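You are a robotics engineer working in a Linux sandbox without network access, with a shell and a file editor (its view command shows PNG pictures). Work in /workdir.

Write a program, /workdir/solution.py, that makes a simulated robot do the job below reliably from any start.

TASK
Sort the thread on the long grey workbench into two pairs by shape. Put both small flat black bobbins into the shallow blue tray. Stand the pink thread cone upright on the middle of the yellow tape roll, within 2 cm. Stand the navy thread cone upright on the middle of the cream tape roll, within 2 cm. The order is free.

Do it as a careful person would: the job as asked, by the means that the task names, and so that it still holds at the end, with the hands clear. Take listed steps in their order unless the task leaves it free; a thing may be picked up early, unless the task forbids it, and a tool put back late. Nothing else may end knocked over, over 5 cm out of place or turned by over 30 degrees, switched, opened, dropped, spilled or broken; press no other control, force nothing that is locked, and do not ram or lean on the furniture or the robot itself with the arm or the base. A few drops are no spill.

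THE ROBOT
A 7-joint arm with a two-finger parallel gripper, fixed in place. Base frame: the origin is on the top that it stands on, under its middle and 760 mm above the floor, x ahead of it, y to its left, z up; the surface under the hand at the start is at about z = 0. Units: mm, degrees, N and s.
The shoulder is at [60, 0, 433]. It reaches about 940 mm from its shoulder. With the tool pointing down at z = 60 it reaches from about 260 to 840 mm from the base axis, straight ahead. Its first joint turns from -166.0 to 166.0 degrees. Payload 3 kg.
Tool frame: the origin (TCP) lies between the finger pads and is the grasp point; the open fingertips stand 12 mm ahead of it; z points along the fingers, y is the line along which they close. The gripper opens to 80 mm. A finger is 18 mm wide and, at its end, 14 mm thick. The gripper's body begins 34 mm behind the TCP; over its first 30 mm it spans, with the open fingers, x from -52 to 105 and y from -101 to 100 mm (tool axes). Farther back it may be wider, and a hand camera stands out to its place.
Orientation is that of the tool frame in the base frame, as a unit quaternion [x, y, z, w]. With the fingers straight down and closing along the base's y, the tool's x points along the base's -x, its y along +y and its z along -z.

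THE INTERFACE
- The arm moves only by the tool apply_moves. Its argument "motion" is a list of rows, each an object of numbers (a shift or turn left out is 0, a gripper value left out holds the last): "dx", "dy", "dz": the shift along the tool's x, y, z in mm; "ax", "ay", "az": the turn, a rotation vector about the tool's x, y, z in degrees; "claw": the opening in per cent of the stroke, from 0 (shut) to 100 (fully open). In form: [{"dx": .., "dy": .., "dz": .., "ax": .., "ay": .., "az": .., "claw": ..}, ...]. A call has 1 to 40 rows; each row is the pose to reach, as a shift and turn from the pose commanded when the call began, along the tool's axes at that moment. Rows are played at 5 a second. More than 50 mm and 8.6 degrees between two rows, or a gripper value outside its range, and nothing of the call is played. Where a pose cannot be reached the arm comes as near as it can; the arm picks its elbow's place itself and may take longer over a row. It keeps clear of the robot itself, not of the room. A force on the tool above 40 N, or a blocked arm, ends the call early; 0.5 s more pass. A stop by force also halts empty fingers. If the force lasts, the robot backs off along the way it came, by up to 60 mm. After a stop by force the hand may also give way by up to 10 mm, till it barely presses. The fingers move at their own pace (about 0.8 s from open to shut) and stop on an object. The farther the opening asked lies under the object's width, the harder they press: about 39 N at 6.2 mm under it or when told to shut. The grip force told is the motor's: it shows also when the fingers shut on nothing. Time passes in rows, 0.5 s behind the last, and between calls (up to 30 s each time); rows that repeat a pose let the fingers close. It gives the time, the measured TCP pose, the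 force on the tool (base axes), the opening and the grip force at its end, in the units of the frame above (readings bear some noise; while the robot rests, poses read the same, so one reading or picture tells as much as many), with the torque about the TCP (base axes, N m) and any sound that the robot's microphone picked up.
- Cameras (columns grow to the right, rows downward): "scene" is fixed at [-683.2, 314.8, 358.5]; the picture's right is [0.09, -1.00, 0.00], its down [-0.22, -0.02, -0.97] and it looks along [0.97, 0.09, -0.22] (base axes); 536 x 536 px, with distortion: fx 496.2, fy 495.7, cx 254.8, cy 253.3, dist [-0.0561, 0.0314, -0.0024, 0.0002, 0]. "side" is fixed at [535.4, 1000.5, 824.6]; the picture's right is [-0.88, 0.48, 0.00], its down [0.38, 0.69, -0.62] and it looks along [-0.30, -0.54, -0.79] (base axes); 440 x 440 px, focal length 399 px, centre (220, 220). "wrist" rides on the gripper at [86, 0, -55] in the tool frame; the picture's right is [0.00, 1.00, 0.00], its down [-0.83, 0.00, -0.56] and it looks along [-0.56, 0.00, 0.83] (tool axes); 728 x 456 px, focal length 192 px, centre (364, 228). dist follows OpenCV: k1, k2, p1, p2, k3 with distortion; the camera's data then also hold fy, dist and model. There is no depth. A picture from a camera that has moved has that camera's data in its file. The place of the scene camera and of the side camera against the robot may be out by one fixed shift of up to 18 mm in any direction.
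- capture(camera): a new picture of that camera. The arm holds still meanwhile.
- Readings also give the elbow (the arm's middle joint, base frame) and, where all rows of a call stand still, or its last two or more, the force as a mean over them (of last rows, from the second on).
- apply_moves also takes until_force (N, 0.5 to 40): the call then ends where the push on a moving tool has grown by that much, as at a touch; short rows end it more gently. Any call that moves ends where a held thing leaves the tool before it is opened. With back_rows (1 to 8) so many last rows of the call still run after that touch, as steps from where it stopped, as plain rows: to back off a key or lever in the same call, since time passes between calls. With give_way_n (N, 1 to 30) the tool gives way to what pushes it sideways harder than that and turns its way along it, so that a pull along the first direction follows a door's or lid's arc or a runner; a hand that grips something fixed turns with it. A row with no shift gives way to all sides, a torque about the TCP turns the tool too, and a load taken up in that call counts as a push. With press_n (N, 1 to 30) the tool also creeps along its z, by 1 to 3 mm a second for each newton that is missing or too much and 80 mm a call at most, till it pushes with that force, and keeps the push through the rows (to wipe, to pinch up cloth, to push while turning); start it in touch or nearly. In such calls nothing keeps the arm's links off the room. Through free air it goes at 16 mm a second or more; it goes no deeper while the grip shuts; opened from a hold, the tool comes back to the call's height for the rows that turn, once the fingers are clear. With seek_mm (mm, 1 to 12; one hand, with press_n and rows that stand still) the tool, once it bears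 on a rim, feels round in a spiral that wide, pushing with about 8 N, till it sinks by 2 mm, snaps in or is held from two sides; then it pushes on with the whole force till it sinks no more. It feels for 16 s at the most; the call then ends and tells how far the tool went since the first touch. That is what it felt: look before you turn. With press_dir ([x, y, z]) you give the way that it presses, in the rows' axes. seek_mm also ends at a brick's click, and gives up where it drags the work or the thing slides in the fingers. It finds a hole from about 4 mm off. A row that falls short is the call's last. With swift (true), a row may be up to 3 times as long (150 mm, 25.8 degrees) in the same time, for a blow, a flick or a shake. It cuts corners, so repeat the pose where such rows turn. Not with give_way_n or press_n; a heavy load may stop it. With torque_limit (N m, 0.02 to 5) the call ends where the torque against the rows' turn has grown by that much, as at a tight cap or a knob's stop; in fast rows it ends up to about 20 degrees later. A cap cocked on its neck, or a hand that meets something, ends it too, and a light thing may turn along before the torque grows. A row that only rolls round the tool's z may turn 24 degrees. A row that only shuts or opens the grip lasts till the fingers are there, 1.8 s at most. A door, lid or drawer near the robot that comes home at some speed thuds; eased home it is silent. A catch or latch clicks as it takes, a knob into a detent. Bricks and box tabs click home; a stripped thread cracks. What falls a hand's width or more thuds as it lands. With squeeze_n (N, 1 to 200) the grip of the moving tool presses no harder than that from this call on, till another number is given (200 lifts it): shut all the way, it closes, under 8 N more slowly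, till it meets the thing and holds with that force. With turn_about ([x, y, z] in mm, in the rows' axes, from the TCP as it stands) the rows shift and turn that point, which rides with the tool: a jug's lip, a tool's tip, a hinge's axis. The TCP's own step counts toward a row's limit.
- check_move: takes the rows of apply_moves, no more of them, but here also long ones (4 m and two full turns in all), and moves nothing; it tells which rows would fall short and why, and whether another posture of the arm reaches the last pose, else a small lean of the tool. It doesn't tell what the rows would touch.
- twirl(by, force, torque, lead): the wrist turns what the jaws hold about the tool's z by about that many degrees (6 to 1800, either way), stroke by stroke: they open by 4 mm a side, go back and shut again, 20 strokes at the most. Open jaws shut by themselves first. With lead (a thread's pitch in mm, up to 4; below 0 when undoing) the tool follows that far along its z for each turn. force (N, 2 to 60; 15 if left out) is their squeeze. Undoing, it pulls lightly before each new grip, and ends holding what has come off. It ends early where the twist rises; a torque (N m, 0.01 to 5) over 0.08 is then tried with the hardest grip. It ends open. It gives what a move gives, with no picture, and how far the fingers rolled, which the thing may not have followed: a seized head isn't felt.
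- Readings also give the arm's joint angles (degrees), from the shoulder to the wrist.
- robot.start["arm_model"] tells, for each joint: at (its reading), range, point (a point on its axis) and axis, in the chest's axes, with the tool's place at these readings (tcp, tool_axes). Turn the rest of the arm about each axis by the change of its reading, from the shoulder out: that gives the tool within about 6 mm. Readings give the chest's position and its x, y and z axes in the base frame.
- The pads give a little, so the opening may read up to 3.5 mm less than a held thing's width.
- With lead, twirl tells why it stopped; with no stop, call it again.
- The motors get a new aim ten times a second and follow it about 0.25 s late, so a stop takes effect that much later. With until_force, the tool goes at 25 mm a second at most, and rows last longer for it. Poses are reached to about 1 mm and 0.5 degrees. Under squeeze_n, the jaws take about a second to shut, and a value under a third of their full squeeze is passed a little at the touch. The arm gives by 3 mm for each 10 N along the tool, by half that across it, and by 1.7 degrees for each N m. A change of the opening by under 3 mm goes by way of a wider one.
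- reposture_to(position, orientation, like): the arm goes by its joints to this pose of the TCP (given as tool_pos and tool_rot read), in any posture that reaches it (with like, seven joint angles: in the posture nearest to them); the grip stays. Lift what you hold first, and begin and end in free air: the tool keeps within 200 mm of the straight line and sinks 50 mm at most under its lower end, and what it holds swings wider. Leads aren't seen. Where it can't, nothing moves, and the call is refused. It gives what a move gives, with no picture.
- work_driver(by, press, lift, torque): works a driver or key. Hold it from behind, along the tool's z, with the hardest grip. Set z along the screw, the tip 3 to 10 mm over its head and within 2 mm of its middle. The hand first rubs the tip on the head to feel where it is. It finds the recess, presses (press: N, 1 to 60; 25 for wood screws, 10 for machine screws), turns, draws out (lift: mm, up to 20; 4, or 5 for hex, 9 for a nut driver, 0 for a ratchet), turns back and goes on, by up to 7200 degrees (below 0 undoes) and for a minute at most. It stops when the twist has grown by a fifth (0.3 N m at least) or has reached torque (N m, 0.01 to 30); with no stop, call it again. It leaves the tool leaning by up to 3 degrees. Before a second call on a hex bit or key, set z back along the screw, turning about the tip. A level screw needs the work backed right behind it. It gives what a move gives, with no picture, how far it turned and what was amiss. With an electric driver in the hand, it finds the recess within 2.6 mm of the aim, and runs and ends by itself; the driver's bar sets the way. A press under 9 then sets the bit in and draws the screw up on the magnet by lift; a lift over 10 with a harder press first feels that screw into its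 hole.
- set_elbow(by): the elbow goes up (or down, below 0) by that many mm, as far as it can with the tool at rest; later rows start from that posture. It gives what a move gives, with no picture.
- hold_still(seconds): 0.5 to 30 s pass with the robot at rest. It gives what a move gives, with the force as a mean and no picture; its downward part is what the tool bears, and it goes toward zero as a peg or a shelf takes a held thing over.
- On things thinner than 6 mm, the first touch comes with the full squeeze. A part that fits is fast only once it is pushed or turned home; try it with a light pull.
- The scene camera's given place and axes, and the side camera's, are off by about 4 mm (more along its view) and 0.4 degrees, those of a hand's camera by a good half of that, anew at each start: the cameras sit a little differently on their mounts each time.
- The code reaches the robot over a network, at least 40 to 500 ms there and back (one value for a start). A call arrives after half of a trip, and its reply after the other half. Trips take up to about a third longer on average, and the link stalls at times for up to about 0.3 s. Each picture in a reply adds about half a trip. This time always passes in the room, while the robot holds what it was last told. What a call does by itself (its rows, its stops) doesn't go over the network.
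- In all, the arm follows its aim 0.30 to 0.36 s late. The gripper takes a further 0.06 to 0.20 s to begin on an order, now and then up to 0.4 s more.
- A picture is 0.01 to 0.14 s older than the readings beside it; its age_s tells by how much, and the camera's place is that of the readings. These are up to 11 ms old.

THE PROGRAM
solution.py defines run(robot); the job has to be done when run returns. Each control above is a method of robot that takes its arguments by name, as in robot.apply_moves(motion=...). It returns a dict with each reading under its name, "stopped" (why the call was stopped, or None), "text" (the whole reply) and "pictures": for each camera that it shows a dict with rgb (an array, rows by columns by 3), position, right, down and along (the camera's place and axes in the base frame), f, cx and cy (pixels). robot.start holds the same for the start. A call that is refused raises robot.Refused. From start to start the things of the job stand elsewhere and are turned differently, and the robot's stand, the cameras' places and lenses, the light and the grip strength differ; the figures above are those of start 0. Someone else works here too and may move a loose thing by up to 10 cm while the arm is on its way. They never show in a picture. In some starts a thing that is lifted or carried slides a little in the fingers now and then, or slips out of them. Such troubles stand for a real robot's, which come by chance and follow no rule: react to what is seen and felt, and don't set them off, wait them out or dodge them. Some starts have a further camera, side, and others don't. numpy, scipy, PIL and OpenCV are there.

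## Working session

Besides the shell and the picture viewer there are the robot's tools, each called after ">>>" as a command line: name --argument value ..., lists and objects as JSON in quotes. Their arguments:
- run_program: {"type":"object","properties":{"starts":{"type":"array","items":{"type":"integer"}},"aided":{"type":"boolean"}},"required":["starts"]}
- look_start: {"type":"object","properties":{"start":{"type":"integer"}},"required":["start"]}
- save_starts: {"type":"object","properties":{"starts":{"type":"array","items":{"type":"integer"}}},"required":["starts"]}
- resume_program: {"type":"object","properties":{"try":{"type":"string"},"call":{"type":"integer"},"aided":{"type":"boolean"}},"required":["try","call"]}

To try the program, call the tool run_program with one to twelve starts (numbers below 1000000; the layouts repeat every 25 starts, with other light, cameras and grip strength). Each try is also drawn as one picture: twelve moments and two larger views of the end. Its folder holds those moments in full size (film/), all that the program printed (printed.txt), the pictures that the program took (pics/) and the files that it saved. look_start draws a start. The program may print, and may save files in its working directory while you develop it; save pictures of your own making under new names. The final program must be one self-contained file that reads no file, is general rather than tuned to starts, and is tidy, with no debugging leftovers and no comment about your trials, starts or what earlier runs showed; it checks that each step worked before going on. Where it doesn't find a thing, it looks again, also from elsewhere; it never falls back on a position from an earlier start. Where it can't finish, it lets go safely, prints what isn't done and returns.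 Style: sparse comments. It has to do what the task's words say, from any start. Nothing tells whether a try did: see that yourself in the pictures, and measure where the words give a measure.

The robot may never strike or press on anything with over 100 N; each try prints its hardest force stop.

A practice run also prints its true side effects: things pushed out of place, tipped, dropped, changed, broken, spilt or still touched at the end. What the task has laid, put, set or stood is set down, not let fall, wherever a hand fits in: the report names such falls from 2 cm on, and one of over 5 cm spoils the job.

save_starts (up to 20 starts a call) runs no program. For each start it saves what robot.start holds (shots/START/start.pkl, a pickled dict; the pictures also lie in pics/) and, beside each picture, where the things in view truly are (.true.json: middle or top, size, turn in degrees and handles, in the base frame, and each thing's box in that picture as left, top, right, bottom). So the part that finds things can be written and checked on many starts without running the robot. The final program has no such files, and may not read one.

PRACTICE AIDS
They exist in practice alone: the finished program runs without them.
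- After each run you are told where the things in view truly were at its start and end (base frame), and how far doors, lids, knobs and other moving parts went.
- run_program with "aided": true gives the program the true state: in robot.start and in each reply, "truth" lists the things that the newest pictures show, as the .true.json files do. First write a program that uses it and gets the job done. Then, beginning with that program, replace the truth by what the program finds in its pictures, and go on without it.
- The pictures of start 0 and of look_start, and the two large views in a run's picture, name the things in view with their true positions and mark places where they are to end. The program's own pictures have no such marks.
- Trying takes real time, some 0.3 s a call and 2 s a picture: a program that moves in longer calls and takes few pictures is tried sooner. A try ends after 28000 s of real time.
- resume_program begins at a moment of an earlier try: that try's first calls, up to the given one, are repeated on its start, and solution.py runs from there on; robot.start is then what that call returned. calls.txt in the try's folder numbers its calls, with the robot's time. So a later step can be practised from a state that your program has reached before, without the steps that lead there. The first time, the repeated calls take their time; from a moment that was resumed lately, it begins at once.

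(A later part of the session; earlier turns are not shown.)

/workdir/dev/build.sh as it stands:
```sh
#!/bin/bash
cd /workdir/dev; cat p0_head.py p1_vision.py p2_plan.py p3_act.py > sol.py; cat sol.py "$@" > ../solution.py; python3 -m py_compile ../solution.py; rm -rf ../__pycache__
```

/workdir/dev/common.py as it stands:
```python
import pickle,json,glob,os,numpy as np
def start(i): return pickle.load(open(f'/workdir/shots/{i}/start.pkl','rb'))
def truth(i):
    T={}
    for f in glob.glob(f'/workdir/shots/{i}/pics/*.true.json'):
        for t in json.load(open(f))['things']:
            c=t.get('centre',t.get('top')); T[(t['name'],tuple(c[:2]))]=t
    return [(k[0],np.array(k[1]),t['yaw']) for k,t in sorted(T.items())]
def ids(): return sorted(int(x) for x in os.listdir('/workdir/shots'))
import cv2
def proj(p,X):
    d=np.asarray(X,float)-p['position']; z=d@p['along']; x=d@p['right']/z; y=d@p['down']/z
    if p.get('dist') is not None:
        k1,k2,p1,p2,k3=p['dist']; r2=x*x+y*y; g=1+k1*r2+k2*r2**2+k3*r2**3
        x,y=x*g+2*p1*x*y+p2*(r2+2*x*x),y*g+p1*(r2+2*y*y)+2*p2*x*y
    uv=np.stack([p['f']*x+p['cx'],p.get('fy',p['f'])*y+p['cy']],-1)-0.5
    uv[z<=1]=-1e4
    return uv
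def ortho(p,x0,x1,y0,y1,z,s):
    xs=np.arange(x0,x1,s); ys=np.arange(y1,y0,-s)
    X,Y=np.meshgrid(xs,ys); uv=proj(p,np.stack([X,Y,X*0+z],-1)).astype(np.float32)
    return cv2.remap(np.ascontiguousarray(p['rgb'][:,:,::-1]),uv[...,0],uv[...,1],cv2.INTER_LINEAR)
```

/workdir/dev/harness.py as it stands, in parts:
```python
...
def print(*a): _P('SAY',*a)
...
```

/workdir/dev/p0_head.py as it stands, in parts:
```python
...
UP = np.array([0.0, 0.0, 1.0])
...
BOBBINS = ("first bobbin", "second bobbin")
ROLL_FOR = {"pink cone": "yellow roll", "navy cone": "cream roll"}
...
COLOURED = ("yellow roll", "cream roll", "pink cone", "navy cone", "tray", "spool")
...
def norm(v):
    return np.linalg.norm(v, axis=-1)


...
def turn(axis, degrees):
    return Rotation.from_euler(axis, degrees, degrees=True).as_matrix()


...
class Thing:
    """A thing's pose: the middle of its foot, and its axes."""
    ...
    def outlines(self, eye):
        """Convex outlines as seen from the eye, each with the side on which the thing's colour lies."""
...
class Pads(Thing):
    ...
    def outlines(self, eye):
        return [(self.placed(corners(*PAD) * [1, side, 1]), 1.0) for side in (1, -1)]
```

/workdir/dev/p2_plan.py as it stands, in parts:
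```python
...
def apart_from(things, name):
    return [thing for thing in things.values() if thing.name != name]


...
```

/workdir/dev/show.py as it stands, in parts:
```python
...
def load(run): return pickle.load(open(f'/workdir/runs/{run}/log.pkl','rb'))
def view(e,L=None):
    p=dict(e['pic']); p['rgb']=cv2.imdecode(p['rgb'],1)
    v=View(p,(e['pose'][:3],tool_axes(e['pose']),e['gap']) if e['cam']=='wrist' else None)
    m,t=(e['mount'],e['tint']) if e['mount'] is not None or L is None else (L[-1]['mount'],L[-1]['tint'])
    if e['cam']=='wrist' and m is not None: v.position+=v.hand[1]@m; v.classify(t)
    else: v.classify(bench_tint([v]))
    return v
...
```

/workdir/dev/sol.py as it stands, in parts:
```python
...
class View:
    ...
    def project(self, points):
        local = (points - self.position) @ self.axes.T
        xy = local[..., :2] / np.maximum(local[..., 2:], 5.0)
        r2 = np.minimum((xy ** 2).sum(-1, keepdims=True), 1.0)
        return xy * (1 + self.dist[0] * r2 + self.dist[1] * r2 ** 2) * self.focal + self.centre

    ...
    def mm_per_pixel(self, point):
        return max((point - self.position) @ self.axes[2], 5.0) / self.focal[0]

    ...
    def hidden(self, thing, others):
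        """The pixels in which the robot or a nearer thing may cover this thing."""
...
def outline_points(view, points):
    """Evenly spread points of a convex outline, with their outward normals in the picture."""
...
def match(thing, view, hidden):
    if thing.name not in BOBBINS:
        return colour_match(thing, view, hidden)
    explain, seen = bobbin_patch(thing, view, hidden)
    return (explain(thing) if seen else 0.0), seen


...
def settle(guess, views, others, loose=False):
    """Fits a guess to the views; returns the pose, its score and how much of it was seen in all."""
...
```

View /workdir/pics/z.png

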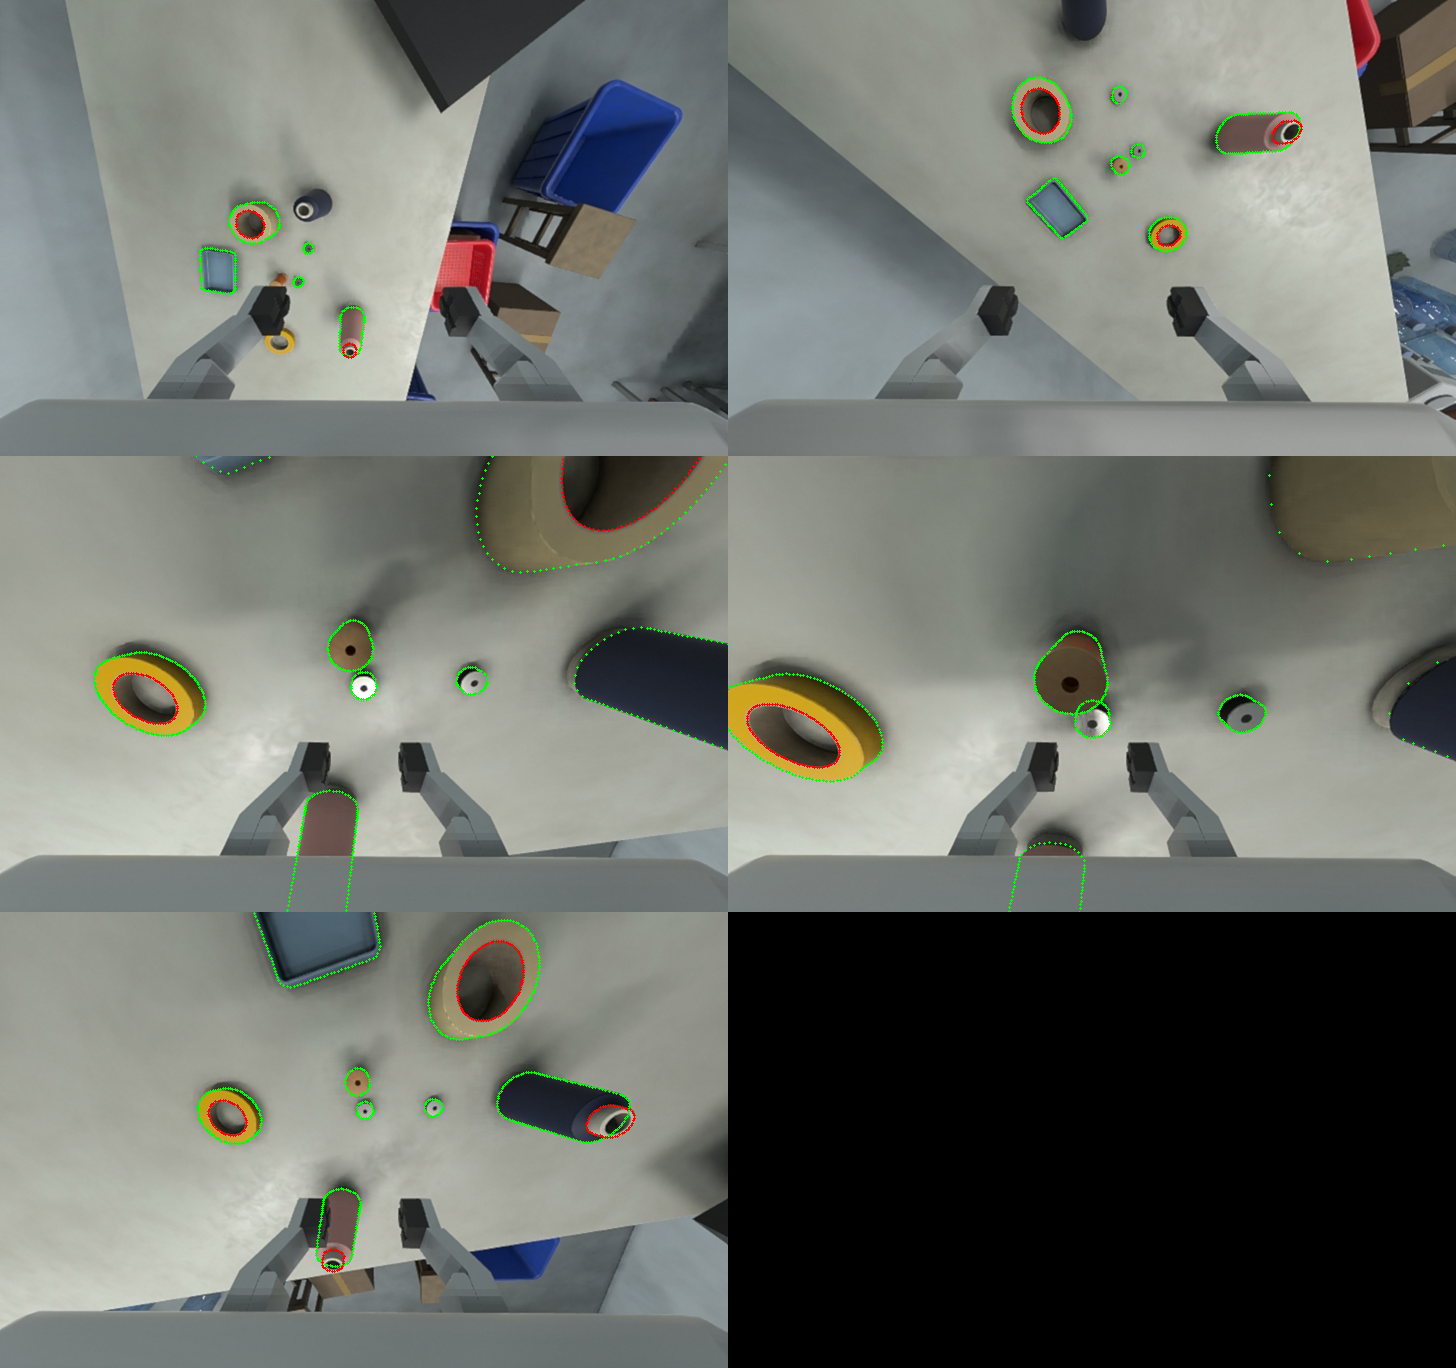

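```bash
cd /workdir/runs && echo == 9; grep -vE "let_go|survey" 009_start9/out.txt | grep -A16 -m1 "approach pink\|approach navy" | cut -c1-200;  grep SAY 009_start9/out.txt | cut -d']' -f2 | sort | uniq -c;  echo == 5; grep -vE "let_go" 009_start5/out.txt | sed 's/survey.*firs/.../'| cut -c1-200 | head -70
```

```text
== 9
      1  SAY Looking again: the first bobbin did not stay in its place
     13  SAY Looking again: the first bobbin is no longer where it was
      1  SAY Looking again: the first bobbin is not seen in its place
      1  SAY Looking again: the second bobbin did not stay in its place
      1  SAY Not done: the first bobbin is not seen in the tray.
      1  SAY Not done: the navy cone is not seen upright on the cream roll.
      1  SAY Not done: the pink cone is not seen upright on the yellow roll.
      1  SAY Not done: the second bobbin is not seen in the tray.
== 5
[8 8s] mount [ 2.1 -0.6 -0.7] tint [-6.1  0.4]
[14 18s] ...[307 234   5] e[0.7 0.4] | seco[753 479   5] e[0.1 1.5] missing [] open 4
[17 32s] approach first bobbin tray [307.1 235.4  15.3  67.5   0.  -20. ] roll 24 clear 35.8 [ 40  12   5 153 -15  35  -9]
[18 32s]   look z152  firs[306 235   5] e[0.3 0.9] 
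[20 36s]   look z94  firs[306 235   5] e[0.3 0.8] 
[22 40s]   look z45  firs[306 235   5] e[0.4 0.9] 
[24 44s] pick True [306.  235.2  15.8  67.8  -0.1 -19.9] 19.8
[27 54s] carry [501.7 670.3  19.8 210.   -0.1 -19.9] roll 153 19.8 [  44   78   21   57  -49   36 -126]
[28 54s]   look z56  tray[515 681   8] e[-0.4  1. ] 
[31 59s]   look z20  tray[516 681   8] e[0.8 0.8] 
[36 66s]   look z200 NOTSEEN firs[504 673   9] tilt0.1 e[-0.2 -0.4] 
[36 66s] SAY Looking again: the first bobbin is not seen in its place
[71 138s] ...[753 479   5] e[0.1 1.9] | seco[503 674   9] e[-1.1  1. ] missing [] open 3
[74 148s] approach pink cone yellow roll [486.1 370.3  78.5  37.5   0.    0. ] roll -3 clear 81.6 [ 35  28   6 124  -5  28   7]
[75 148s]   look z169  pink[485 370  55] e[0.4 0.2] 
[77 151s]   look z139  pink[485 370  55] e[0.4 0.3] 
[79 155s]   look z79  pink[485 370  55] e[-0.   0.5] 
[80 158s] pick True [484.6 369.2  79.2  37.6   0.1  -0.1] 46.0
[82 162s] carry [412.1 288.1  93.2  37.5   0.1  -0.1] roll -2 46.0 [ 34  25   4 143  -8  12   7]
[83 162s]   look z117  yell[413 289   7] e[0.9 0.4] held pink[419 295  82] tilt17.5 e[7.2 6.2] gap 46.0 miss [-7.3 -3.5 16.2] true [0. 0.]
[86 168s]   look z97  yell[413 289   7] e[0.6 0.3] held pink[416 290  66] tilt1.0 e[12.   8.3] T18 gap 46.0 miss [ 3.4  0.  -2.6] true [-8. -7.]
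[89 172s]   look z97  yell[412 289   7] e[0.2 0.5] held pink[414 288  67] tilt1.7 e[12.1  6.3] T18 gap 46.0 miss [ 1.1  0.2 -1.8] true [-10.  -7.]
[92 177s]   look z97  yell[412 290   7] e[0.4 0.5] held pink[413 288  67] tilt2.3 e[12.9  6.5] T18 gap 45.7 miss [-1.5 -1.9 -1.3] true [-12.  -7.]
[95 181s]   look z97  yell[412 289   7] e[0.4 0.3] held pink[411 288  68] tilt2.1 e[12.2  5.2] T20 gap 45.7 miss [ 0.4  0.  -0.3] true [-13.  -6.]
[98 186s]   look z97  yell[412 290   7] e[0.3 0.7] held pink[412 291  67] tilt3.0 e[12.6  7.2] T18 gap 45.7 miss [-2.4 -0.8 -1.1] true [-13.  -5.]
[101 191s]   look z93  yell[412 289   7] e[0.3 0.5] held pink[414 291  64] tilt1.3 e[12.4  8.5] T21 gap 45.7 miss [ 2.   0.8 -4.5] true [-10.  -6.]
[104 195s]   look z97  yell[412 289   7] e[0.2 0.4] held pink[412 290  68] tilt2.2 e[12.9  7.6] T22 gap 45.7 miss [ 1.   1.7 -0.4] true [-13.  -7.]
[107 200s]   look z97  yell[412 289   7] e[0.1 0.3] held pink[413 288  68] tilt1.0 e[12.8  6.8] T20 gap 45.7 miss [-0.2 -1.3 -0.8] true [-12.  -8.]
[113 209s]   look z201  pink[415 291  68] tilt1.0 e[-0.3 -0.8] T1 
[115 213s] approach navy cone cream roll [618.3 496.4  84.5  45.    0.   22.5] roll 3 clear 55.1 [37 45  4 97 -5 16  0]
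[116 213s]   look z190  navy[618 496  55] e[0.5 0. ] 
[118 217s]   look z138  navy[619 496  55] e[0.5 0.1] 
[120 221s]   look z85  navy[618 496  55] e[0.4 0.2] 
[121 224s] pick True [618.8 496.7  85.2  45.3  -0.1  22.6] 46.2
[123 228s] carry [697.7 563.3 130.2  45.   -0.1  22.6] roll 4 46.2 [39 71  5 52 -5 34 -2]
[124 228s]   look z155  crea[698 562  22] e[ 0.6 -0.5] held navy[698 564 123] tilt2.1 e[0.3 0.1] gap 46.2 miss [ 2.4  2.5 23.1] true [1. 1.]
[127 233s]   look z130  crea[699 563  22] e[ 0.5 -0.1] held navy[699 561  97] tilt1.0 e[1.4 0.3] T2 gap 46.2 miss [ 0.  -2.1 -2.3] true [ 0. -2.]
[130 239s]   look z130  crea[699 563  22] e[0.7 0.1] held navy[698 563  97] tilt1.4 e[ 0.3 -0.2] T1 gap 46.2 miss [ 0.7  0.6 -2.5] true [0. 0.]
[133 244s]   look z130  crea[699 563  22] e[1.  0.2] held navy[698 563  97] tilt1.6 e[1.3 0.5] T2 gap 46.2 miss [-1.9 -1.6 -2.4] true [-1. -1.]
[136 249s]   look z129  crea[699 563  22] e[-0.2  0. ] held navy[699 561  97] tilt1.9 e[0.1 0.2] T1 gap 46.2 miss [ 1.6 -0.7 -2.7] true [ 0. -2.]
[139 254s]   look z130  crea[699 563  22] e[-0.  -0.5] held navy[698 566  97] tilt2.7 e[1.4 1. ] T3 gap 46.2 miss [-2.7  1.1 -2.4] true [-2.  1.]
[142 259s]   look z130  crea[699 563  22] e[ 0.1 -0.6] held navy[699 563  97] tilt0.6 e[1.4 0.2] gap 46.2 miss [ 0.4 -0.7 -3. ] true [-1. -1.]
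[148 267s]   look z200  navy[700 563  97] tilt0.6 e[ 1.6 -0. ] 
[152 278s] approach first bobbin tray [751.  472.6  16.  240.    0.  -35. ] roll 206 clear 17.7 [   3   70   44   71  -40   24 -194]
[153 278s]   look z214  firs[753 479   5] e[0.3 1.6] 
[155 285s]   look z96  firs[753 478   5] e[0.4 1. ] 
[157 289s]   look z46  firs[754 477   5] e[0.6 0.3] 
[160 294s] STOP stopped in row 1: the force on the tool passed its limit at 40 N (the readings are from af [747.5, 472.8, 17.2] [-0.1, -0.2, -0.6] 0.0
[161 296s] SAY Looking again: the fingers missed the first bobbin
[250 490s] ...[791 571   5] e[-0.1  2.2] | seco[503 675   9] e[-1.   2.5] missing ['yellow roll'] open 2
[250 490s] approach first bobbin tray None  [  29   29   16  108  -16   35 -159]
[250 490s] pick False [537.7 470.2 269.  214.6  -0.3 -10.2] 80.4
[250 490s] approach first bobbin None None  [  29   29   16  108  -16   35 -159]
[250 490s] pick False [537.7 470.2 269.  214.6  -0.3 -10.2] 80.4
[253 498s] approach navy cone None [696.3 563.1 129.5  45.    0.   22.5] roll 3 clear 69.9 [ 49  62 -12  58  18  39 -12]
[254 498s]   look z234  navy[698 562 100] e[ 0.2 -1. ] 
[256 502s]   look z181  navy[698 562 100] e[ 0.  -1.1] 
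[258 505s]   look z130  navy[698 562 100] e[ 0.1 -1. ] 
[260 510s] pick True [696.5 562.4 129.9  44.7   0.   22.7] 46.2
[260 510s] Traceback (most recent call last):
  File "solution.py", line 1356, in run
    _run(r)
    ~~~~^^^
  File "solution.py", line 1288, in run
    job.run()
    ~~~~~~~^^
  File "solution.py", line 1277, in run
    if not self.ready_jobs() or not self.work():
                                    ~~~~~~~~~^^
  File "solution.py", line 1265, in work
```

```bash
cd /workdir/runs && grep -vE "let_go" 009_start17/out.txt | sed 's/survey.*firs/.../'| cut -c1-220 | head -64
```

```text
[8 7s] mount [ 0.4  1.3 -3.3] tint [-6.9 -7.9]
[14 17s] ...[351 586   5] e[-0.1  2.3] | seco[ -8 279   5] e[0.1 1.2] missing [] open 4
[18 40s] approach second bobbin tray [ -7.7 279.7  14.4 255.    0.   10. ] roll 151 clear 15.6 [  81  -28   25  168   21   49 -168]
[19 40s]   look z279  seco[ -8 276   5] e[ 0.3 -1.8] 
[21 48s]   look z95  seco[ -8 276   5] e[ 0.2 -1.6] 
[23 52s]   look z44 NOTSEEN seco[ -8 276   5] e[30.2 85.4] 
[27 57s]   look z200 NOTSEEN seco[ -8 276   5] e[30.2 85.4] 
[30 61s]   look z225 NOTSEEN seco[ -8 276   5] e[30.2 85.4] 
[33 64s]   look z225 NOTSEEN seco[ -8 276   5] e[30.2 85.4] 
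[34 64s] check would fall short: row 4 (row 4: the arm would meet the robot's body; short by 16.0 mm and 0.0 degrees; another posture of the arm reaches the last pose)
[35 64s] check would fall short: row 6, 9, 10, 11 (row 6: the arm would meet the robot's body; short by 10.0 mm and 0.0 degrees; another posture of the arm reaches the last pose)
[35 64s] SAY Looking again: the second bobbin is no longer where it was
[40 80s] reposture [58.9, -8.6, -5.5, 137.0, 2.3, 71.5, 7.7]
[83 159s] ...[351 587   5] e[-0.2  2.6] missing ['second bobbin'] open 4
[86 170s] approach pink cone yellow roll [416.2 495.6  78.5  52.5  -0.    0. ] roll -2 clear 68.5 [ 63  34  -9 113   9  34  -4]
[87 170s]   look z170  pink[417 494  55] e[0.2 0.4] 
[89 173s]   look z138  pink[417 494  55] e[-0.3  0.3] 
[91 176s]   look z79  pink[417 494  55] e[-0.4  0.1] 
[92 178s] pick True [417.1 494.6  79.2  52.7   0.1  -0.1] 45.7
[94 184s] carry [111.5 336.5  93.2  60.    0.1  -0.1] roll -21 45.7 [ 84  18   0 163  10   0  14]
[95 184s]   look z118  yell[113 337   7] e[1.8 3. ] held pink[116 345  80] tilt16.9 e[5.7 8.9] gap 45.7 miss [-4.6 -6.1 13.6] true [-1.  2.]
[98 190s]   look z102  yell[111 335   7] e[0.2 1.3] held pink[118 337  67] tilt7.9 e[12.2 11.3] T17 gap 45.7 miss [ 0.3  5.4 -0.8] true [-5. -8.]
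[101 194s]   look z98  yell[111 335   7] e[0.3 0.9] held pink[112 336  65] tilt3.7 e[13.9 11.1] T19 gap 45.7 miss [-1.3 -1.9 -3.6] true [-13.  -9.]
[104 199s]   look z98  yell[112 335   7] e[0.6 1.1] held pink[111 335  66] tilt2.0 e[14.2 11.2] T22 gap 45.3 miss [-0.4  2.  -2.1] true [-14. -10.]
[107 203s]   look z102  yell[111 335   7] e[0.3 1. ] held pink[113 336  64] tilt2.2 e[15.2 11.4] T20 gap 44.3 miss [ 1.2 -0.5 -4.4] true [-13.  -9.]
[110 208s]   look z102  yell[111 335   7] e[0.4 0.9] held pink[113 337  64] tilt8.5 e[16.4 13.6] T21 gap 44.3 miss [-2.4 -4.9 -3.6] true [-14. -11.]
[113 212s]   look z106  yell[111 335   7] e[-0.  1.] held pink[113 337  70] tilt8.6 e[17.5 15.1] T25 gap 44.3 miss [-3.4 -3.5  1.7] true [-15. -12.]
[116 215s]   look z106  yell[111 335   7] e[0. 1.] held pink[113 337  70] tilt8.1 e[17.2 15. ] T25 gap 44.3 miss [-3.1 -3.6  1.7] true [-15. -12.]
[119 218s]   look z106  yell[111 335   7] e[0. 1.] held pink[113 337  70] tilt7.6 e[17.2 14.9] T25 gap 43.9 miss [-2.9 -3.1  1.6] true [-15. -12.]
[122 220s]   look z106  yell[111 335   7] e[0.  0.9] held pink[113 337  70] tilt7.6 e[17.1 14.9] T25 gap 43.9 miss [-2.9 -3.2  1.7] true [-15. -12.]
[122 220s] SAY Looking again: the pink cone could not be centred on the yellow roll
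[125 226s] carry [215.8 421.   86.1  30.  -10.5  32.2] roll -40 43.9 [134  47 -43 149  22  -9  47]
[136 247s] reposture [58.8, -8.8, -8.2, 137.0, 2.0, 71.2, 8.3]
[179 325s] ...[351 586   5] e[-0.3  2.2] missing ['second bobbin'] open 4
[183 338s] approach first bobbin tray [350.7 586.2  13.   52.5  -0.    0. ] roll -11 clear 26.7 [ 78  43 -15 102  17  38   1]
[184 338s]   look z151  firs[351 586   5] e[0.1 1.8] 
[186 342s]   look z96  firs[351 585   5] e[-0.   1.2] 
[188 346s]   look z43  firs[351 585   5] e[0.4 0.8] 
[190 350s] pick True [350.9 584.2  13.1  52.4  -0.   -0.3] 20.6
[192 353s] STOP stopped in row 12: the held thing left the tool; the commanded pose is now the measured on [297.4, 668.9, 74.9] [0.2, -0.2, 0.5] 0.1
[192 353s] SAY Looking again: stopped in row 12: the held thing left the tool; the commanded pose is now the measured one
[242 439s] ...[339 602   5] e[-0.1  2. ] missing ['second bobbin'] open 4
[246 452s] approach first bobbin tray [338.9 602.   13.   22.5   0.    0. ] roll -43 clear 27.2 [ 92  48 -30  98  33  43  23]
[247 452s]   look z150  firs[340 601   5] e[0.8 1.1] 
[249 456s]   look z95  firs[340 601   5] e[0.8 0.7] 
[251 460s]   look z43  firs[339 600   5] e[0.5 0.1] 
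[253 464s] pick True [339.3 599.5  12.4  22.5   0.3  -0.2] 19.9
[255 470s] carry [181.7 670.3  16.4 135.    0.3  -0.2] roll 55 19.9 [ 85  58  -6  88   8  35 -59]
[256 470s]   look z54  tray[190 658   8] e[0.2 0.1] 
[259 475s]   look z16  tray[190 657   8] e[-0.1 -0.7] 
[264 482s]   look z200  firs[181 669   9] tilt0.2 e[-1.1  1.1] 
[267 489s] approach pink cone yellow roll [179.4 383.4  23.   29.4  -7.5  19.8] roll -43 clear 20.7 [141  30 -48 156  36   2  31]
[268 489s]   look z151  pink[192 389  24] tilt94.8 e[0.5 0.9] T95 
[270 493s]   look z81  pink[192 389  24] tilt94.8 e[0.6 0.7] T95 
[272 497s]   look z23  pink[193 389  24] tilt94.8 e[1.5 0.5] T95 
[273 499s] pick True [180.3 382.3  23.6  29.4  -7.5  19.5] 48.6
[275 505s] carry [111.5 336.5  82.3  75.    1.1 -75.2] roll -6 48.6 [ 97  53 -18 107  14  99 -10]
[276 505s]   look z107 NOTSEEN yell[111 336   7] e[0.1 1.8] held pink[111 335  94] tilt0.5 e[0.3 0.5] T1 gap 48.6 miss [-0.2 -0.2 25.7] true [0. 1.]
[279 508s]   look z132 NOTSEEN yell[111 336   7] e[0.1 1.8] held pink[ 92 262 120] tilt2.0 e[ 0.7 -2.1] T1 gap 48.6 miss [-19.3 -75.8  51.7] true [-20. -70.]
[282 512s]   look z133 NOTSEEN yell[111 336   7] e[0.1 1.8] held pink[ 40 351 119] tilt1.8 e[ 0.7 -1.7] T1 gap 47.6 miss [-70.5  14.   50.4] true [-72.  19.]
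[285 518s]   look z131 NOTSEEN yell[111 336   7] e[0.1 1.8] held pink[183 317 117] tilt1.3 e[ 0.2 -0. ] T1 gap 47.1 miss [ 72.5 -17.6  48.3] true [ 72. -17.]
[288 522s]   look z132 NOTSEEN yell[111 336   7] e[0.1 1.8] held pink[130 407 118] tilt0.8 e[ 0.3 -0.2] T1 gap 47.1 miss [19.6 71.6 49.3] true [19. 73.]
[288 522s] SAY Looking again: the yellow roll is no longer where it was
[291 527s] carry [290.7 396.2  69.1  60.    1.2 -75.7] roll 0 47.1 [ 75  72 -22  69  14 118 -12]
```

```bash
cd /workdir/dev && python3 show.py 009_start5 79,83,120,124 2 274,60,454,420; sed -n 156,161p ../runs/009_start5/calls.txt | cut -c1-300
cat > ../solution.py <<'E'
import numpy as np
from scipy.spatial.transform import Rotation as R
np.set_printoptions(precision=2,suppress=True)
def run(robot):
    f=open('out.txt','w')
    r=robot.start; P=np.array(r['tool_pos']); Q=R.from_quat(r['tool_rot'])
    def mv(tag,d,n=1,hold=0,**k):
        nonlocal P
        d=np.array(d,float)
        rows=[dict(zip(('dx','dy','dz'),(d*(i+1)/n).tolist())) for i in range(n)]; rows+=[rows[-1]]*hold
        if 'claw' in k: c=k.pop('claw'); rows=[dict(x,claw=c) for x in rows]
        r=robot.apply_moves(motion=rows,**k); P=P+Q.apply(d)
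        print(tag,d,'err',np.array(r['tool_pos'])-P,(R.from_quat(r['tool_rot'])*Q.inv()).as_rotvec(degrees=True),r['t'],file=f)
    mv('big',[-100,0,120],6)
    for i in range(3): mv('zero',[0,0,0])
    r=robot.hold_still(seconds=2); print('hold',np.array(r['tool_pos'])-P,file=f)
    for i in range(2): mv('claw',[0,0,0],2,claw=50+30*i)
    for i in range(5): mv('0.3',[.3,0,0])
    for i in range(5): mv('1',[0,1,0])
    for i in range(4): mv('2',[0,0,2*(-1)**i])
    for i in range(4): mv('5',[0,0,5*(-1)**i])
    for i in range(4): mv('5/5',[0,0,5*(-1)**i],5)
    for i in range(4): mv('10uf',[0,0,10*(-1)**i],6,until_force=3)
    for i in range(4): mv('30',[0,0,30*(-1)**i],3,3)
E
```

```text
79 ['transfer', 'pick', 'close_in', 'look', 'snap'] [484.7 369.3  79.3  37.6   0.3  -0.1]
83 ['transfer', 'place', 'look_around_for', 'look', 'snap'] [411.3 288.6 116.8  37.6   0.1  -0.1]
120 ['transfer', 'pick', 'close_in', 'look', 'snap'] [618.9 496.7  85.1  45.3  -0.1  22.6]
124 ['transfer', 'place', 'look_around_for', 'look', 'snap'] [698.2 564.5 155.3  44.8  -0.3  22.8]
156 288.6 s apply_moves
157 288.9 s capture
158 291.7 s apply_moves
159 293.4 s apply_moves
160 294.5 s apply_moves
161 296.3 s apply_moves
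```

View /workdir/pics/z.png

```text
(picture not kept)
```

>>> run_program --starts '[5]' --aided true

```text
start 5: the program ran to its end; ended at 58 s after 37 calls; force stops 0; side effects: none; picture: runs/010_start5/film.png
truly, at the start (base frame, mm): full bobbin middle [306.0, 234.0, 5.0], turned -83.0 degrees; bobbin tray top [515.0, 680.0, 2.0], turned -53.0 degrees; full bobbin middle [753.0, 477.0, 5.0], turned 67.0 degrees; pink thread cone middle [485.0, 370.0, 55.0], turned 101.0 degrees; yellow tape roll middle [412.0, 289.0, 7.0], turned 145.0 degrees; navy thread cone middle [618.0, 496.0, 55.0], turned -121.0 degrees; masking tape roll middle [697.0, 563.0, 23.0], turned 123.0 degrees; thread spool middle [541.0, 470.0, 22.0], turned 45.0 degrees
truly, at the end (base frame, mm): full bobbin middle [306.0, 234.0, 5.0], turned -83.0 degrees; bobbin tray top [515.0, 680.0, 2.0], turned -53.0 degrees; full bobbin middle [753.0, 477.0, 5.0], turned 67.0 degrees; pink thread cone middle [485.0, 370.0, 55.0], turned 101.0 degrees; yellow tape roll middle [412.0, 289.0, 7.0], turned 145.0 degrees; navy thread cone middle [618.0, 496.0, 55.0], turned -121.0 degrees; masking tape roll middle [697.0, 563.0, 23.0], turned 123.0 degrees; thread spool middle [541.0, 470.0, 22.0], turned 45.0 degrees
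```

```bash
cat /workdir/runs/010_start5/out.txt
```

```text
big [-100.    0.  120.] err [ 0.7  1.1 -0.1] [0.   0.11 0.  ] 2.0
zero [0. 0. 0.] err [ 0.7  1.2 -0.1] [0. 0. 0.] 3.1
zero [0. 0. 0.] err [ 0.7  1.1 -0.1] [0. 0. 0.] 4.3
zero [0. 0. 0.] err [ 0.7  1.2 -0.1] [0. 0. 0.] 5.5
hold [ 0.6  1.2 -0.1]
claw [0. 0. 0.] err [ 0.7  1.1 -0.1] [0. 0. 0.] 10.0
claw [0. 0. 0.] err [ 0.7  1.2 -0.1] [0. 0. 0.] 11.6
0.3 [0.3 0.  0. ] err [ 1.   0.1 -0. ] [0. 0. 0.] 12.7
0.3 [0.3 0.  0. ] err [ 0.  1. -0.] [0. 0. 0.] 13.9
0.3 [0.3 0.  0. ] err [ 0.4  0.9 -0. ] [0. 0. 0.] 15.1
0.3 [0.3 0.  0. ] err [-0.3  0.3 -0.2] [0. 0. 0.] 16.3
0.3 [0.3 0.  0. ] err [-0.   0.4 -0.1] [0. 0. 0.] 17.4
1 [0. 1. 0.] err [-0.6  0.5 -0. ] [0. 0. 0.] 18.7
1 [0. 1. 0.] err [-0.   1.4 -0. ] [0. 0. 0.] 19.8
1 [0. 1. 0.] err [-0.3  1.6 -0. ] [0. 0. 0.] 20.9
1 [0. 1. 0.] err [-0.3  0.5 -0. ] [0. 0. 0.] 22.1
1 [0. 1. 0.] err [-0.6  0.3  0.9] [0. 0. 0.] 23.2
2 [0. 0. 2.] err [-0.7  0.3  0.8] [0. 0. 0.] 24.4
2 [ 0.  0. -2.] err [-0.4 -0.8 -0.3] [0. 0. 0.] 25.5
2 [0. 0. 2.] err [-0.3 -0.6  0.2] [0. 0. 0.] 26.6
2 [ 0.  0. -2.] err [-0.4 -0.9  0.2] [0. 0. 0.] 27.8
5 [0. 0. 5.] err [-0.1 -0.7 -0. ] [0. 0. 0.] 28.9
5 [ 0.  0. -5.] err [-0.5 -0.7  0.2] [0. 0. 0.] 30.0
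5 [0. 0. 5.] err [-1.7 -0.1  0.2] [0. 0. 0.] 31.2
5 [ 0.  0. -5.] err [-1.8 -0.1  0.1] [0. 0. 0.] 32.4
5/5 [0. 0. 5.] err [-0.8  0.4 -0.4] [0. 0. 0.] 34.4
5/5 [ 0.  0. -5.] err [-0.2  0.4  0.8] [0. 0. 0.] 36.4
5/5 [0. 0. 5.] err [ 0.4  0.6 -0.3] [0. 0. 0.] 38.3
5/5 [ 0.  0. -5.] err [ 0.3 -0.4  1. ] [0. 0. 0.] 40.3
10uf [ 0.  0. 10.] err [ 0.3 -0.1 -0.3] [0. 0. 0.] 42.4
10uf [  0.   0. -10.] err [1.2 0.4 0.1] [0. 0. 0.] 44.5
10uf [ 0.  0. 10.] err [-1.1  0.9  0.8] [0. 0. 0.] 46.7
10uf [  0.   0. -10.] err [-0.3  1.   0.5] [0. 0. 0.] 48.8
30 [ 0.  0. 30.] err [-0.1 -0.3  1.5] [0. 0. 0.] 51.0
30 [  0.   0. -30.] err [0.8 0.2 1.3] [0. 0. 0.] 53.3
30 [ 0.  0. 30.] err [0.7 0.1 1.1] [0. 0. 0.] 55.4
30 [  0.   0. -30.] err [-1.   1.   0.7] [0. 0. 0.] 57.6
```

```bash
cd /workdir/dev && ./build.sh harness.py && cat > data.py <<'E'
import glob,os
from show import *
from common import truth as truth0
NM={'pink thread cone':'pink cone','navy thread cone':'navy cone','yellow tape roll':'yellow roll','masking tape roll':'cream roll','bobbin tray':'tray','thread spool':'spool','full bobbin':'bobbin'}
def entries(run,dedupe=True):
    L=load(run); k=int(run.split('start')[1])%25; W={}
    for n,c,y in truth0(k):
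        n=NM[n]
        if n=='bobbin': n=BOBBINS[BOBBINS[0] in W]
        W[n]=Thing(n,np.r_[c,0],turn('z',y))
    seen=[]; out=[]
    for e in L:
        W=dict(W); tr=[t for t in e['truth'] if t['name'] in NM]
        bs=[t for t in tr if NM[t['name']]=='bobbin']
        perm=min(itertools.permutations(BOBBINS),key=lambda p:sum(norm(W[n].middle-t['centre'])**.5 for n,t in zip(p,bs)))
        for t in tr:
            n=NM[t['name']]
            if n=='bobbin': n=perm[[id(b) for b in bs].index(id(t))]
            c=np.array(t.get('centre',t.get('top')),float)
            z={'tray':c[2],'spool':c[2],'yellow roll':c[2],'cream roll':c[2]}.get(n,55 if n in ROLL_FOR else 5)
            W[n]=Thing(n,c-z*UP,turn('z',t['yaw'])); W[n].true_tilt=t.get('tilt',0)
        key=np.r_[e['pose'],e['gap']/3,e['cam']=='wrist',len(e['cam'])*30,np.concatenate([W[n].foot for n in sorted(W)])]
        if dedupe and any(np.abs(key-s).max()<12 for s in seen): continue
        seen.append(key); e['W']=W; e['run']=run
        if e['mount'] is None: e['mount'],e['tint']=L[-1]['mount'],L[-1]['tint']
        out.append(e)
    return out
def tile(items,size=120,cols=12):
    ims=[]
    for v,t,txt in items:
        c=v.project(t.middle); r=max(14,(30 if t.name in BOBBINS else 80)/v.mm_per_pixel(t.middle)); k=size/2/r
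        M=np.array([[k,0,size/2-k*c[0]],[0,k,size/2-k*c[1]]])
        im=cv2.warpAffine(v.rgb[...,::-1].astype(np.uint8),M,(size,size),flags=cv2.INTER_CUBIC)
        for pts,s in t.outlines(v.position):
            for p in v.project(outline_points(v,pts)[0])[::3]: cv2.circle(im,tuple(np.round(M@np.r_[p,1]).astype(int).tolist()),0,(0,255,0),-1)
        for i,x in enumerate(txt.split('\n')): cv2.putText(im,x,(1,10+(size-14)*i),0,.36,(0,255,255),1)
        ims.append(im)
    while len(ims)%cols: ims.append(ims[0]*0)
    cv2.imwrite('/workdir/pics/z.png',np.vstack([np.hstack(ims[i:i+cols]) for i in range(0,len(ims),cols)]))
def runs(args): return sorted(os.path.basename(os.path.dirname(p)) for a in args for p in glob.glob(f'/workdir/runs/{a}/log.pkl'))
E
cat > t_score.py <<'E'
from data import *
from multiprocessing import Pool
names=BOBBINS if sys.argv[1]=='bob' else [n for n in COLOURED if n[:4] in sys.argv[1]]
def work(run):
    R=[]
    for e in entries(run):
        if e['cam']!='wrist' or e['mount'] is None: continue
        v=view(e)
        for n in names:
            t=e['W'][n]
            if (e['load'] and norm(t.middle-e['pose'][:3])<(20 if n in BOBBINS else 60) and (n in BOBBINS or t.is_cone)) or getattr(t,'true_tilt',0)>3: continue
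            o=apart_from(e['W'],n); s0=match(t,v,v.hidden(t,o))[1]
            if s0<0.6: continue
            f,s,seen=settle(t,[v],o); R.append((s,s0,norm((f.foot-t.foot)[:2]),v.mm_per_pixel(t.middle),e,t))
    return R
with Pool(2) as p: RR=p.map(work,runs(sys.argv[2:]))
for R in RR:
    if R:
        a=np.array([r[:4] for r in R]); a=a[a[:,3]<2.6]; print(R[0][4]['run'],len(a),'score pct 2,10,50',np.percentile(a[:,0],[2,10,50])*100,'err 50,95',np.percentile(a[:,2],[50,95]))
R=sorted([r for R in RR for r in sorted([r for r in R if r[3]<2.6],key=lambda r:r[0])[:max(3,60//len(RR))]],key=lambda r:r[0])[:48]
tile([(view(r[4]),r[5],'%s/%d\n%.2f %.1f e%.0f'%(r[4]['run'][9:],r[4]['n'],r[0],r[1],r[2])) for r in R])
E
time OMP_NUM_THREADS=1 python3 t_score.py bob '009*'
```

```text
009_start13 84 score pct 2,10,50 [ 0.  27.5 44.1] err 50,95 [2.4 5.3]
009_start17 107 score pct 2,10,50 [ 0.   0.  79.8] err 50,95 [1.6 2.9]
009_start4 18 score pct 2,10,50 [38.6 75.  85.3] err 50,95 [1.2 2.6]
009_start5 66 score pct 2,10,50 [12.3 61.8 83.4] err 50,95 [1.5 3. ]
009_start9 84 score pct 2,10,50 [ 8.  37.1 77.5] err 50,95 [1.7 2.9]
real	0m11.521s
user	0m16.581s
sys	0m1.649s
```

View /workdir/pics/z.png

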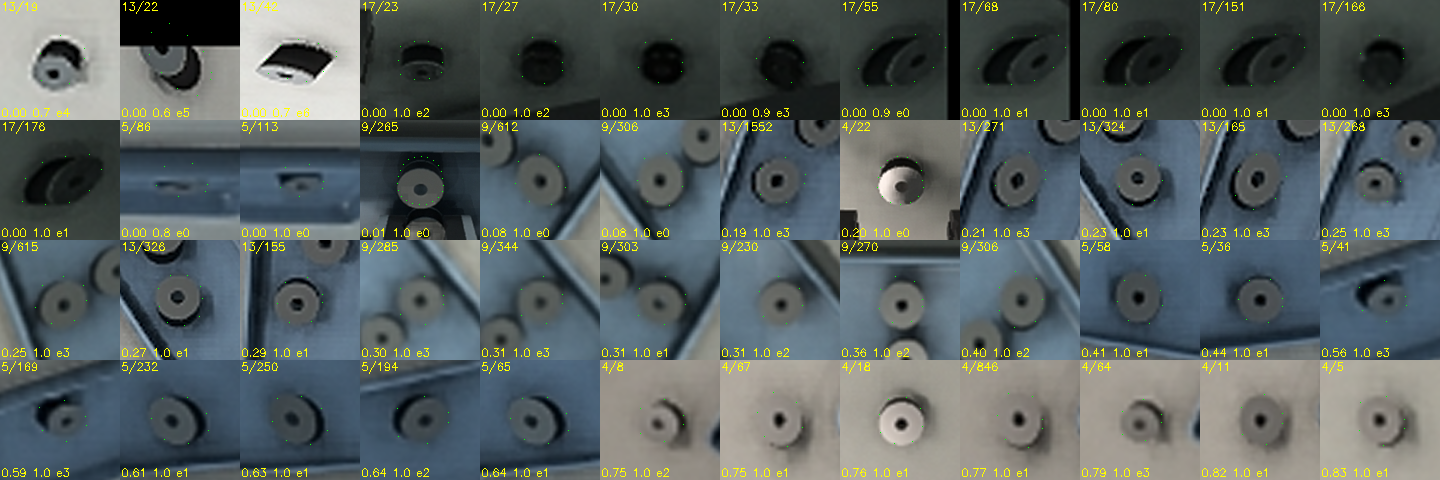

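```bash
cd /workdir/dev && export OMP_NUM_THREADS=1; for n in navy crea pink yell tray spoo; do echo $n; python3 t_score.py $n '009*'; python3 -c "
import cv2; cv2.imwrite('/workdir/pics/z_$n.png',cv2.imread('/workdir/pics/z.png')[:240 if '$n' in 'navy crea yell' else 120])"; done; python3 -c "
import cv2,numpy as np; cv2.imwrite('/workdir/pics/z.png',np.vstack([cv2.imread('/workdir/pics/z_%s.png'%n) for n in 'navy crea pink yell tray spoo'.split()]))"
```

```text
navy
009_start13 22 score pct 2,10,50 [72.7 78.8 84. ] err 50,95 [2.5 6. ]
009_start17 64 score pct 2,10,50 [56.6 70.3 79.9] err 50,95 [1.6 2.3]
009_start4 6 score pct 2,10,50 [73.2 73.6 78.1] err 50,95 [0.9 1.2]
009_start5 31 score pct 2,10,50 [58.7 67.5 81.6] err 50,95 [0.8 3.4]
009_start9 32 score pct 2,10,50 [27.3 29.7 55.2] err 50,95 [1.6 3.2]
crea
009_start13 19 score pct 2,10,50 [87.6 88.5 90.4] err 50,95 [2.5 4.1]
009_start17 56 score pct 2,10,50 [92.7 94.5 96.1] err 50,95 [1.7 2.4]
009_start4 7 score pct 2,10,50 [86.3 86.5 87.2] err 50,95 [1.  1.9]
009_start5 10 score pct 2,10,50 [88.7 88.9 89.9] err 50,95 [1.1 2.1]
009_start9 45 score pct 2,10,50 [87.2 88.1 92.5] err 50,95 [1.8 3.1]
pink
009_start13 34 score pct 2,10,50 [91.9 93.4 95.5] err 50,95 [1.6 3.5]
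009_start17 48 score pct 2,10,50 [86.  90.6 94.6] err 50,95 [1.2 2.2]
009_start4 10 score pct 2,10,50 [91.4 91.6 95.1] err 50,95 [1.3 1.6]
009_start5 32 score pct 2,10,50 [87.9 90.4 95.9] err 50,95 [1.4 3. ]
009_start9 42 score pct 2,10,50 [91.2 91.6 93.9] err 50,95 [1.4 2.3]
yell
009_start13 22 score pct 2,10,50 [82.4 87.  90.1] err 50,95 [2.6 6.1]
009_start17 47 score pct 2,10,50 [66.  74.5 87.5] err 50,95 [1.5 2.2]
009_start4 5 score pct 2,10,50 [89.4 89.8 91.7] err 50,95 [0.6 0.9]
009_start5 11 score pct 2,10,50 [81.6 81.9 89.1] err 50,95 [1.2 2. ]
009_start9 40 score pct 2,10,50 [15.7 60.9 83.5] err 50,95 [1.1 3.5]
tray
009_start13 38 score pct 2,10,50 [79.3 83.9 88.8] err 50,95 [3.3 5.7]
009_start17 79 score pct 2,10,50 [87.9 90.  93.5] err 50,95 [1.7 4. ]
009_start4 12 score pct 2,10,50 [89.2 89.7 94.3] err 50,95 [2.  2.6]
009_start5 33 score pct 2,10,50 [80.3 87.5 92.1] err 50,95 [1.7 4.2]
009_start9 35 score pct 2,10,50 [73.9 82.9 91.3] err 50,95 [2.2 4.1]
spoo
009_start13 39 score pct 2,10,50 [77.6 79.  84.6] err 50,95 [2.3 4.3]
009_start17 90 score pct 2,10,50 [74.7 76.8 83.1] err 50,95 [1.2 2.1]
009_start4 10 score pct 2,10,50 [78.3 78.4 83.6] err 50,95 [1.2 1.9]
009_start5 29 score pct 2,10,50 [79.1 81.8 86.2] err 50,95 [1.3 3. ]
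009_start9 46 score pct 2,10,50 [71.9 75.  82.6] err 50,95 [1.5 2.8]
```

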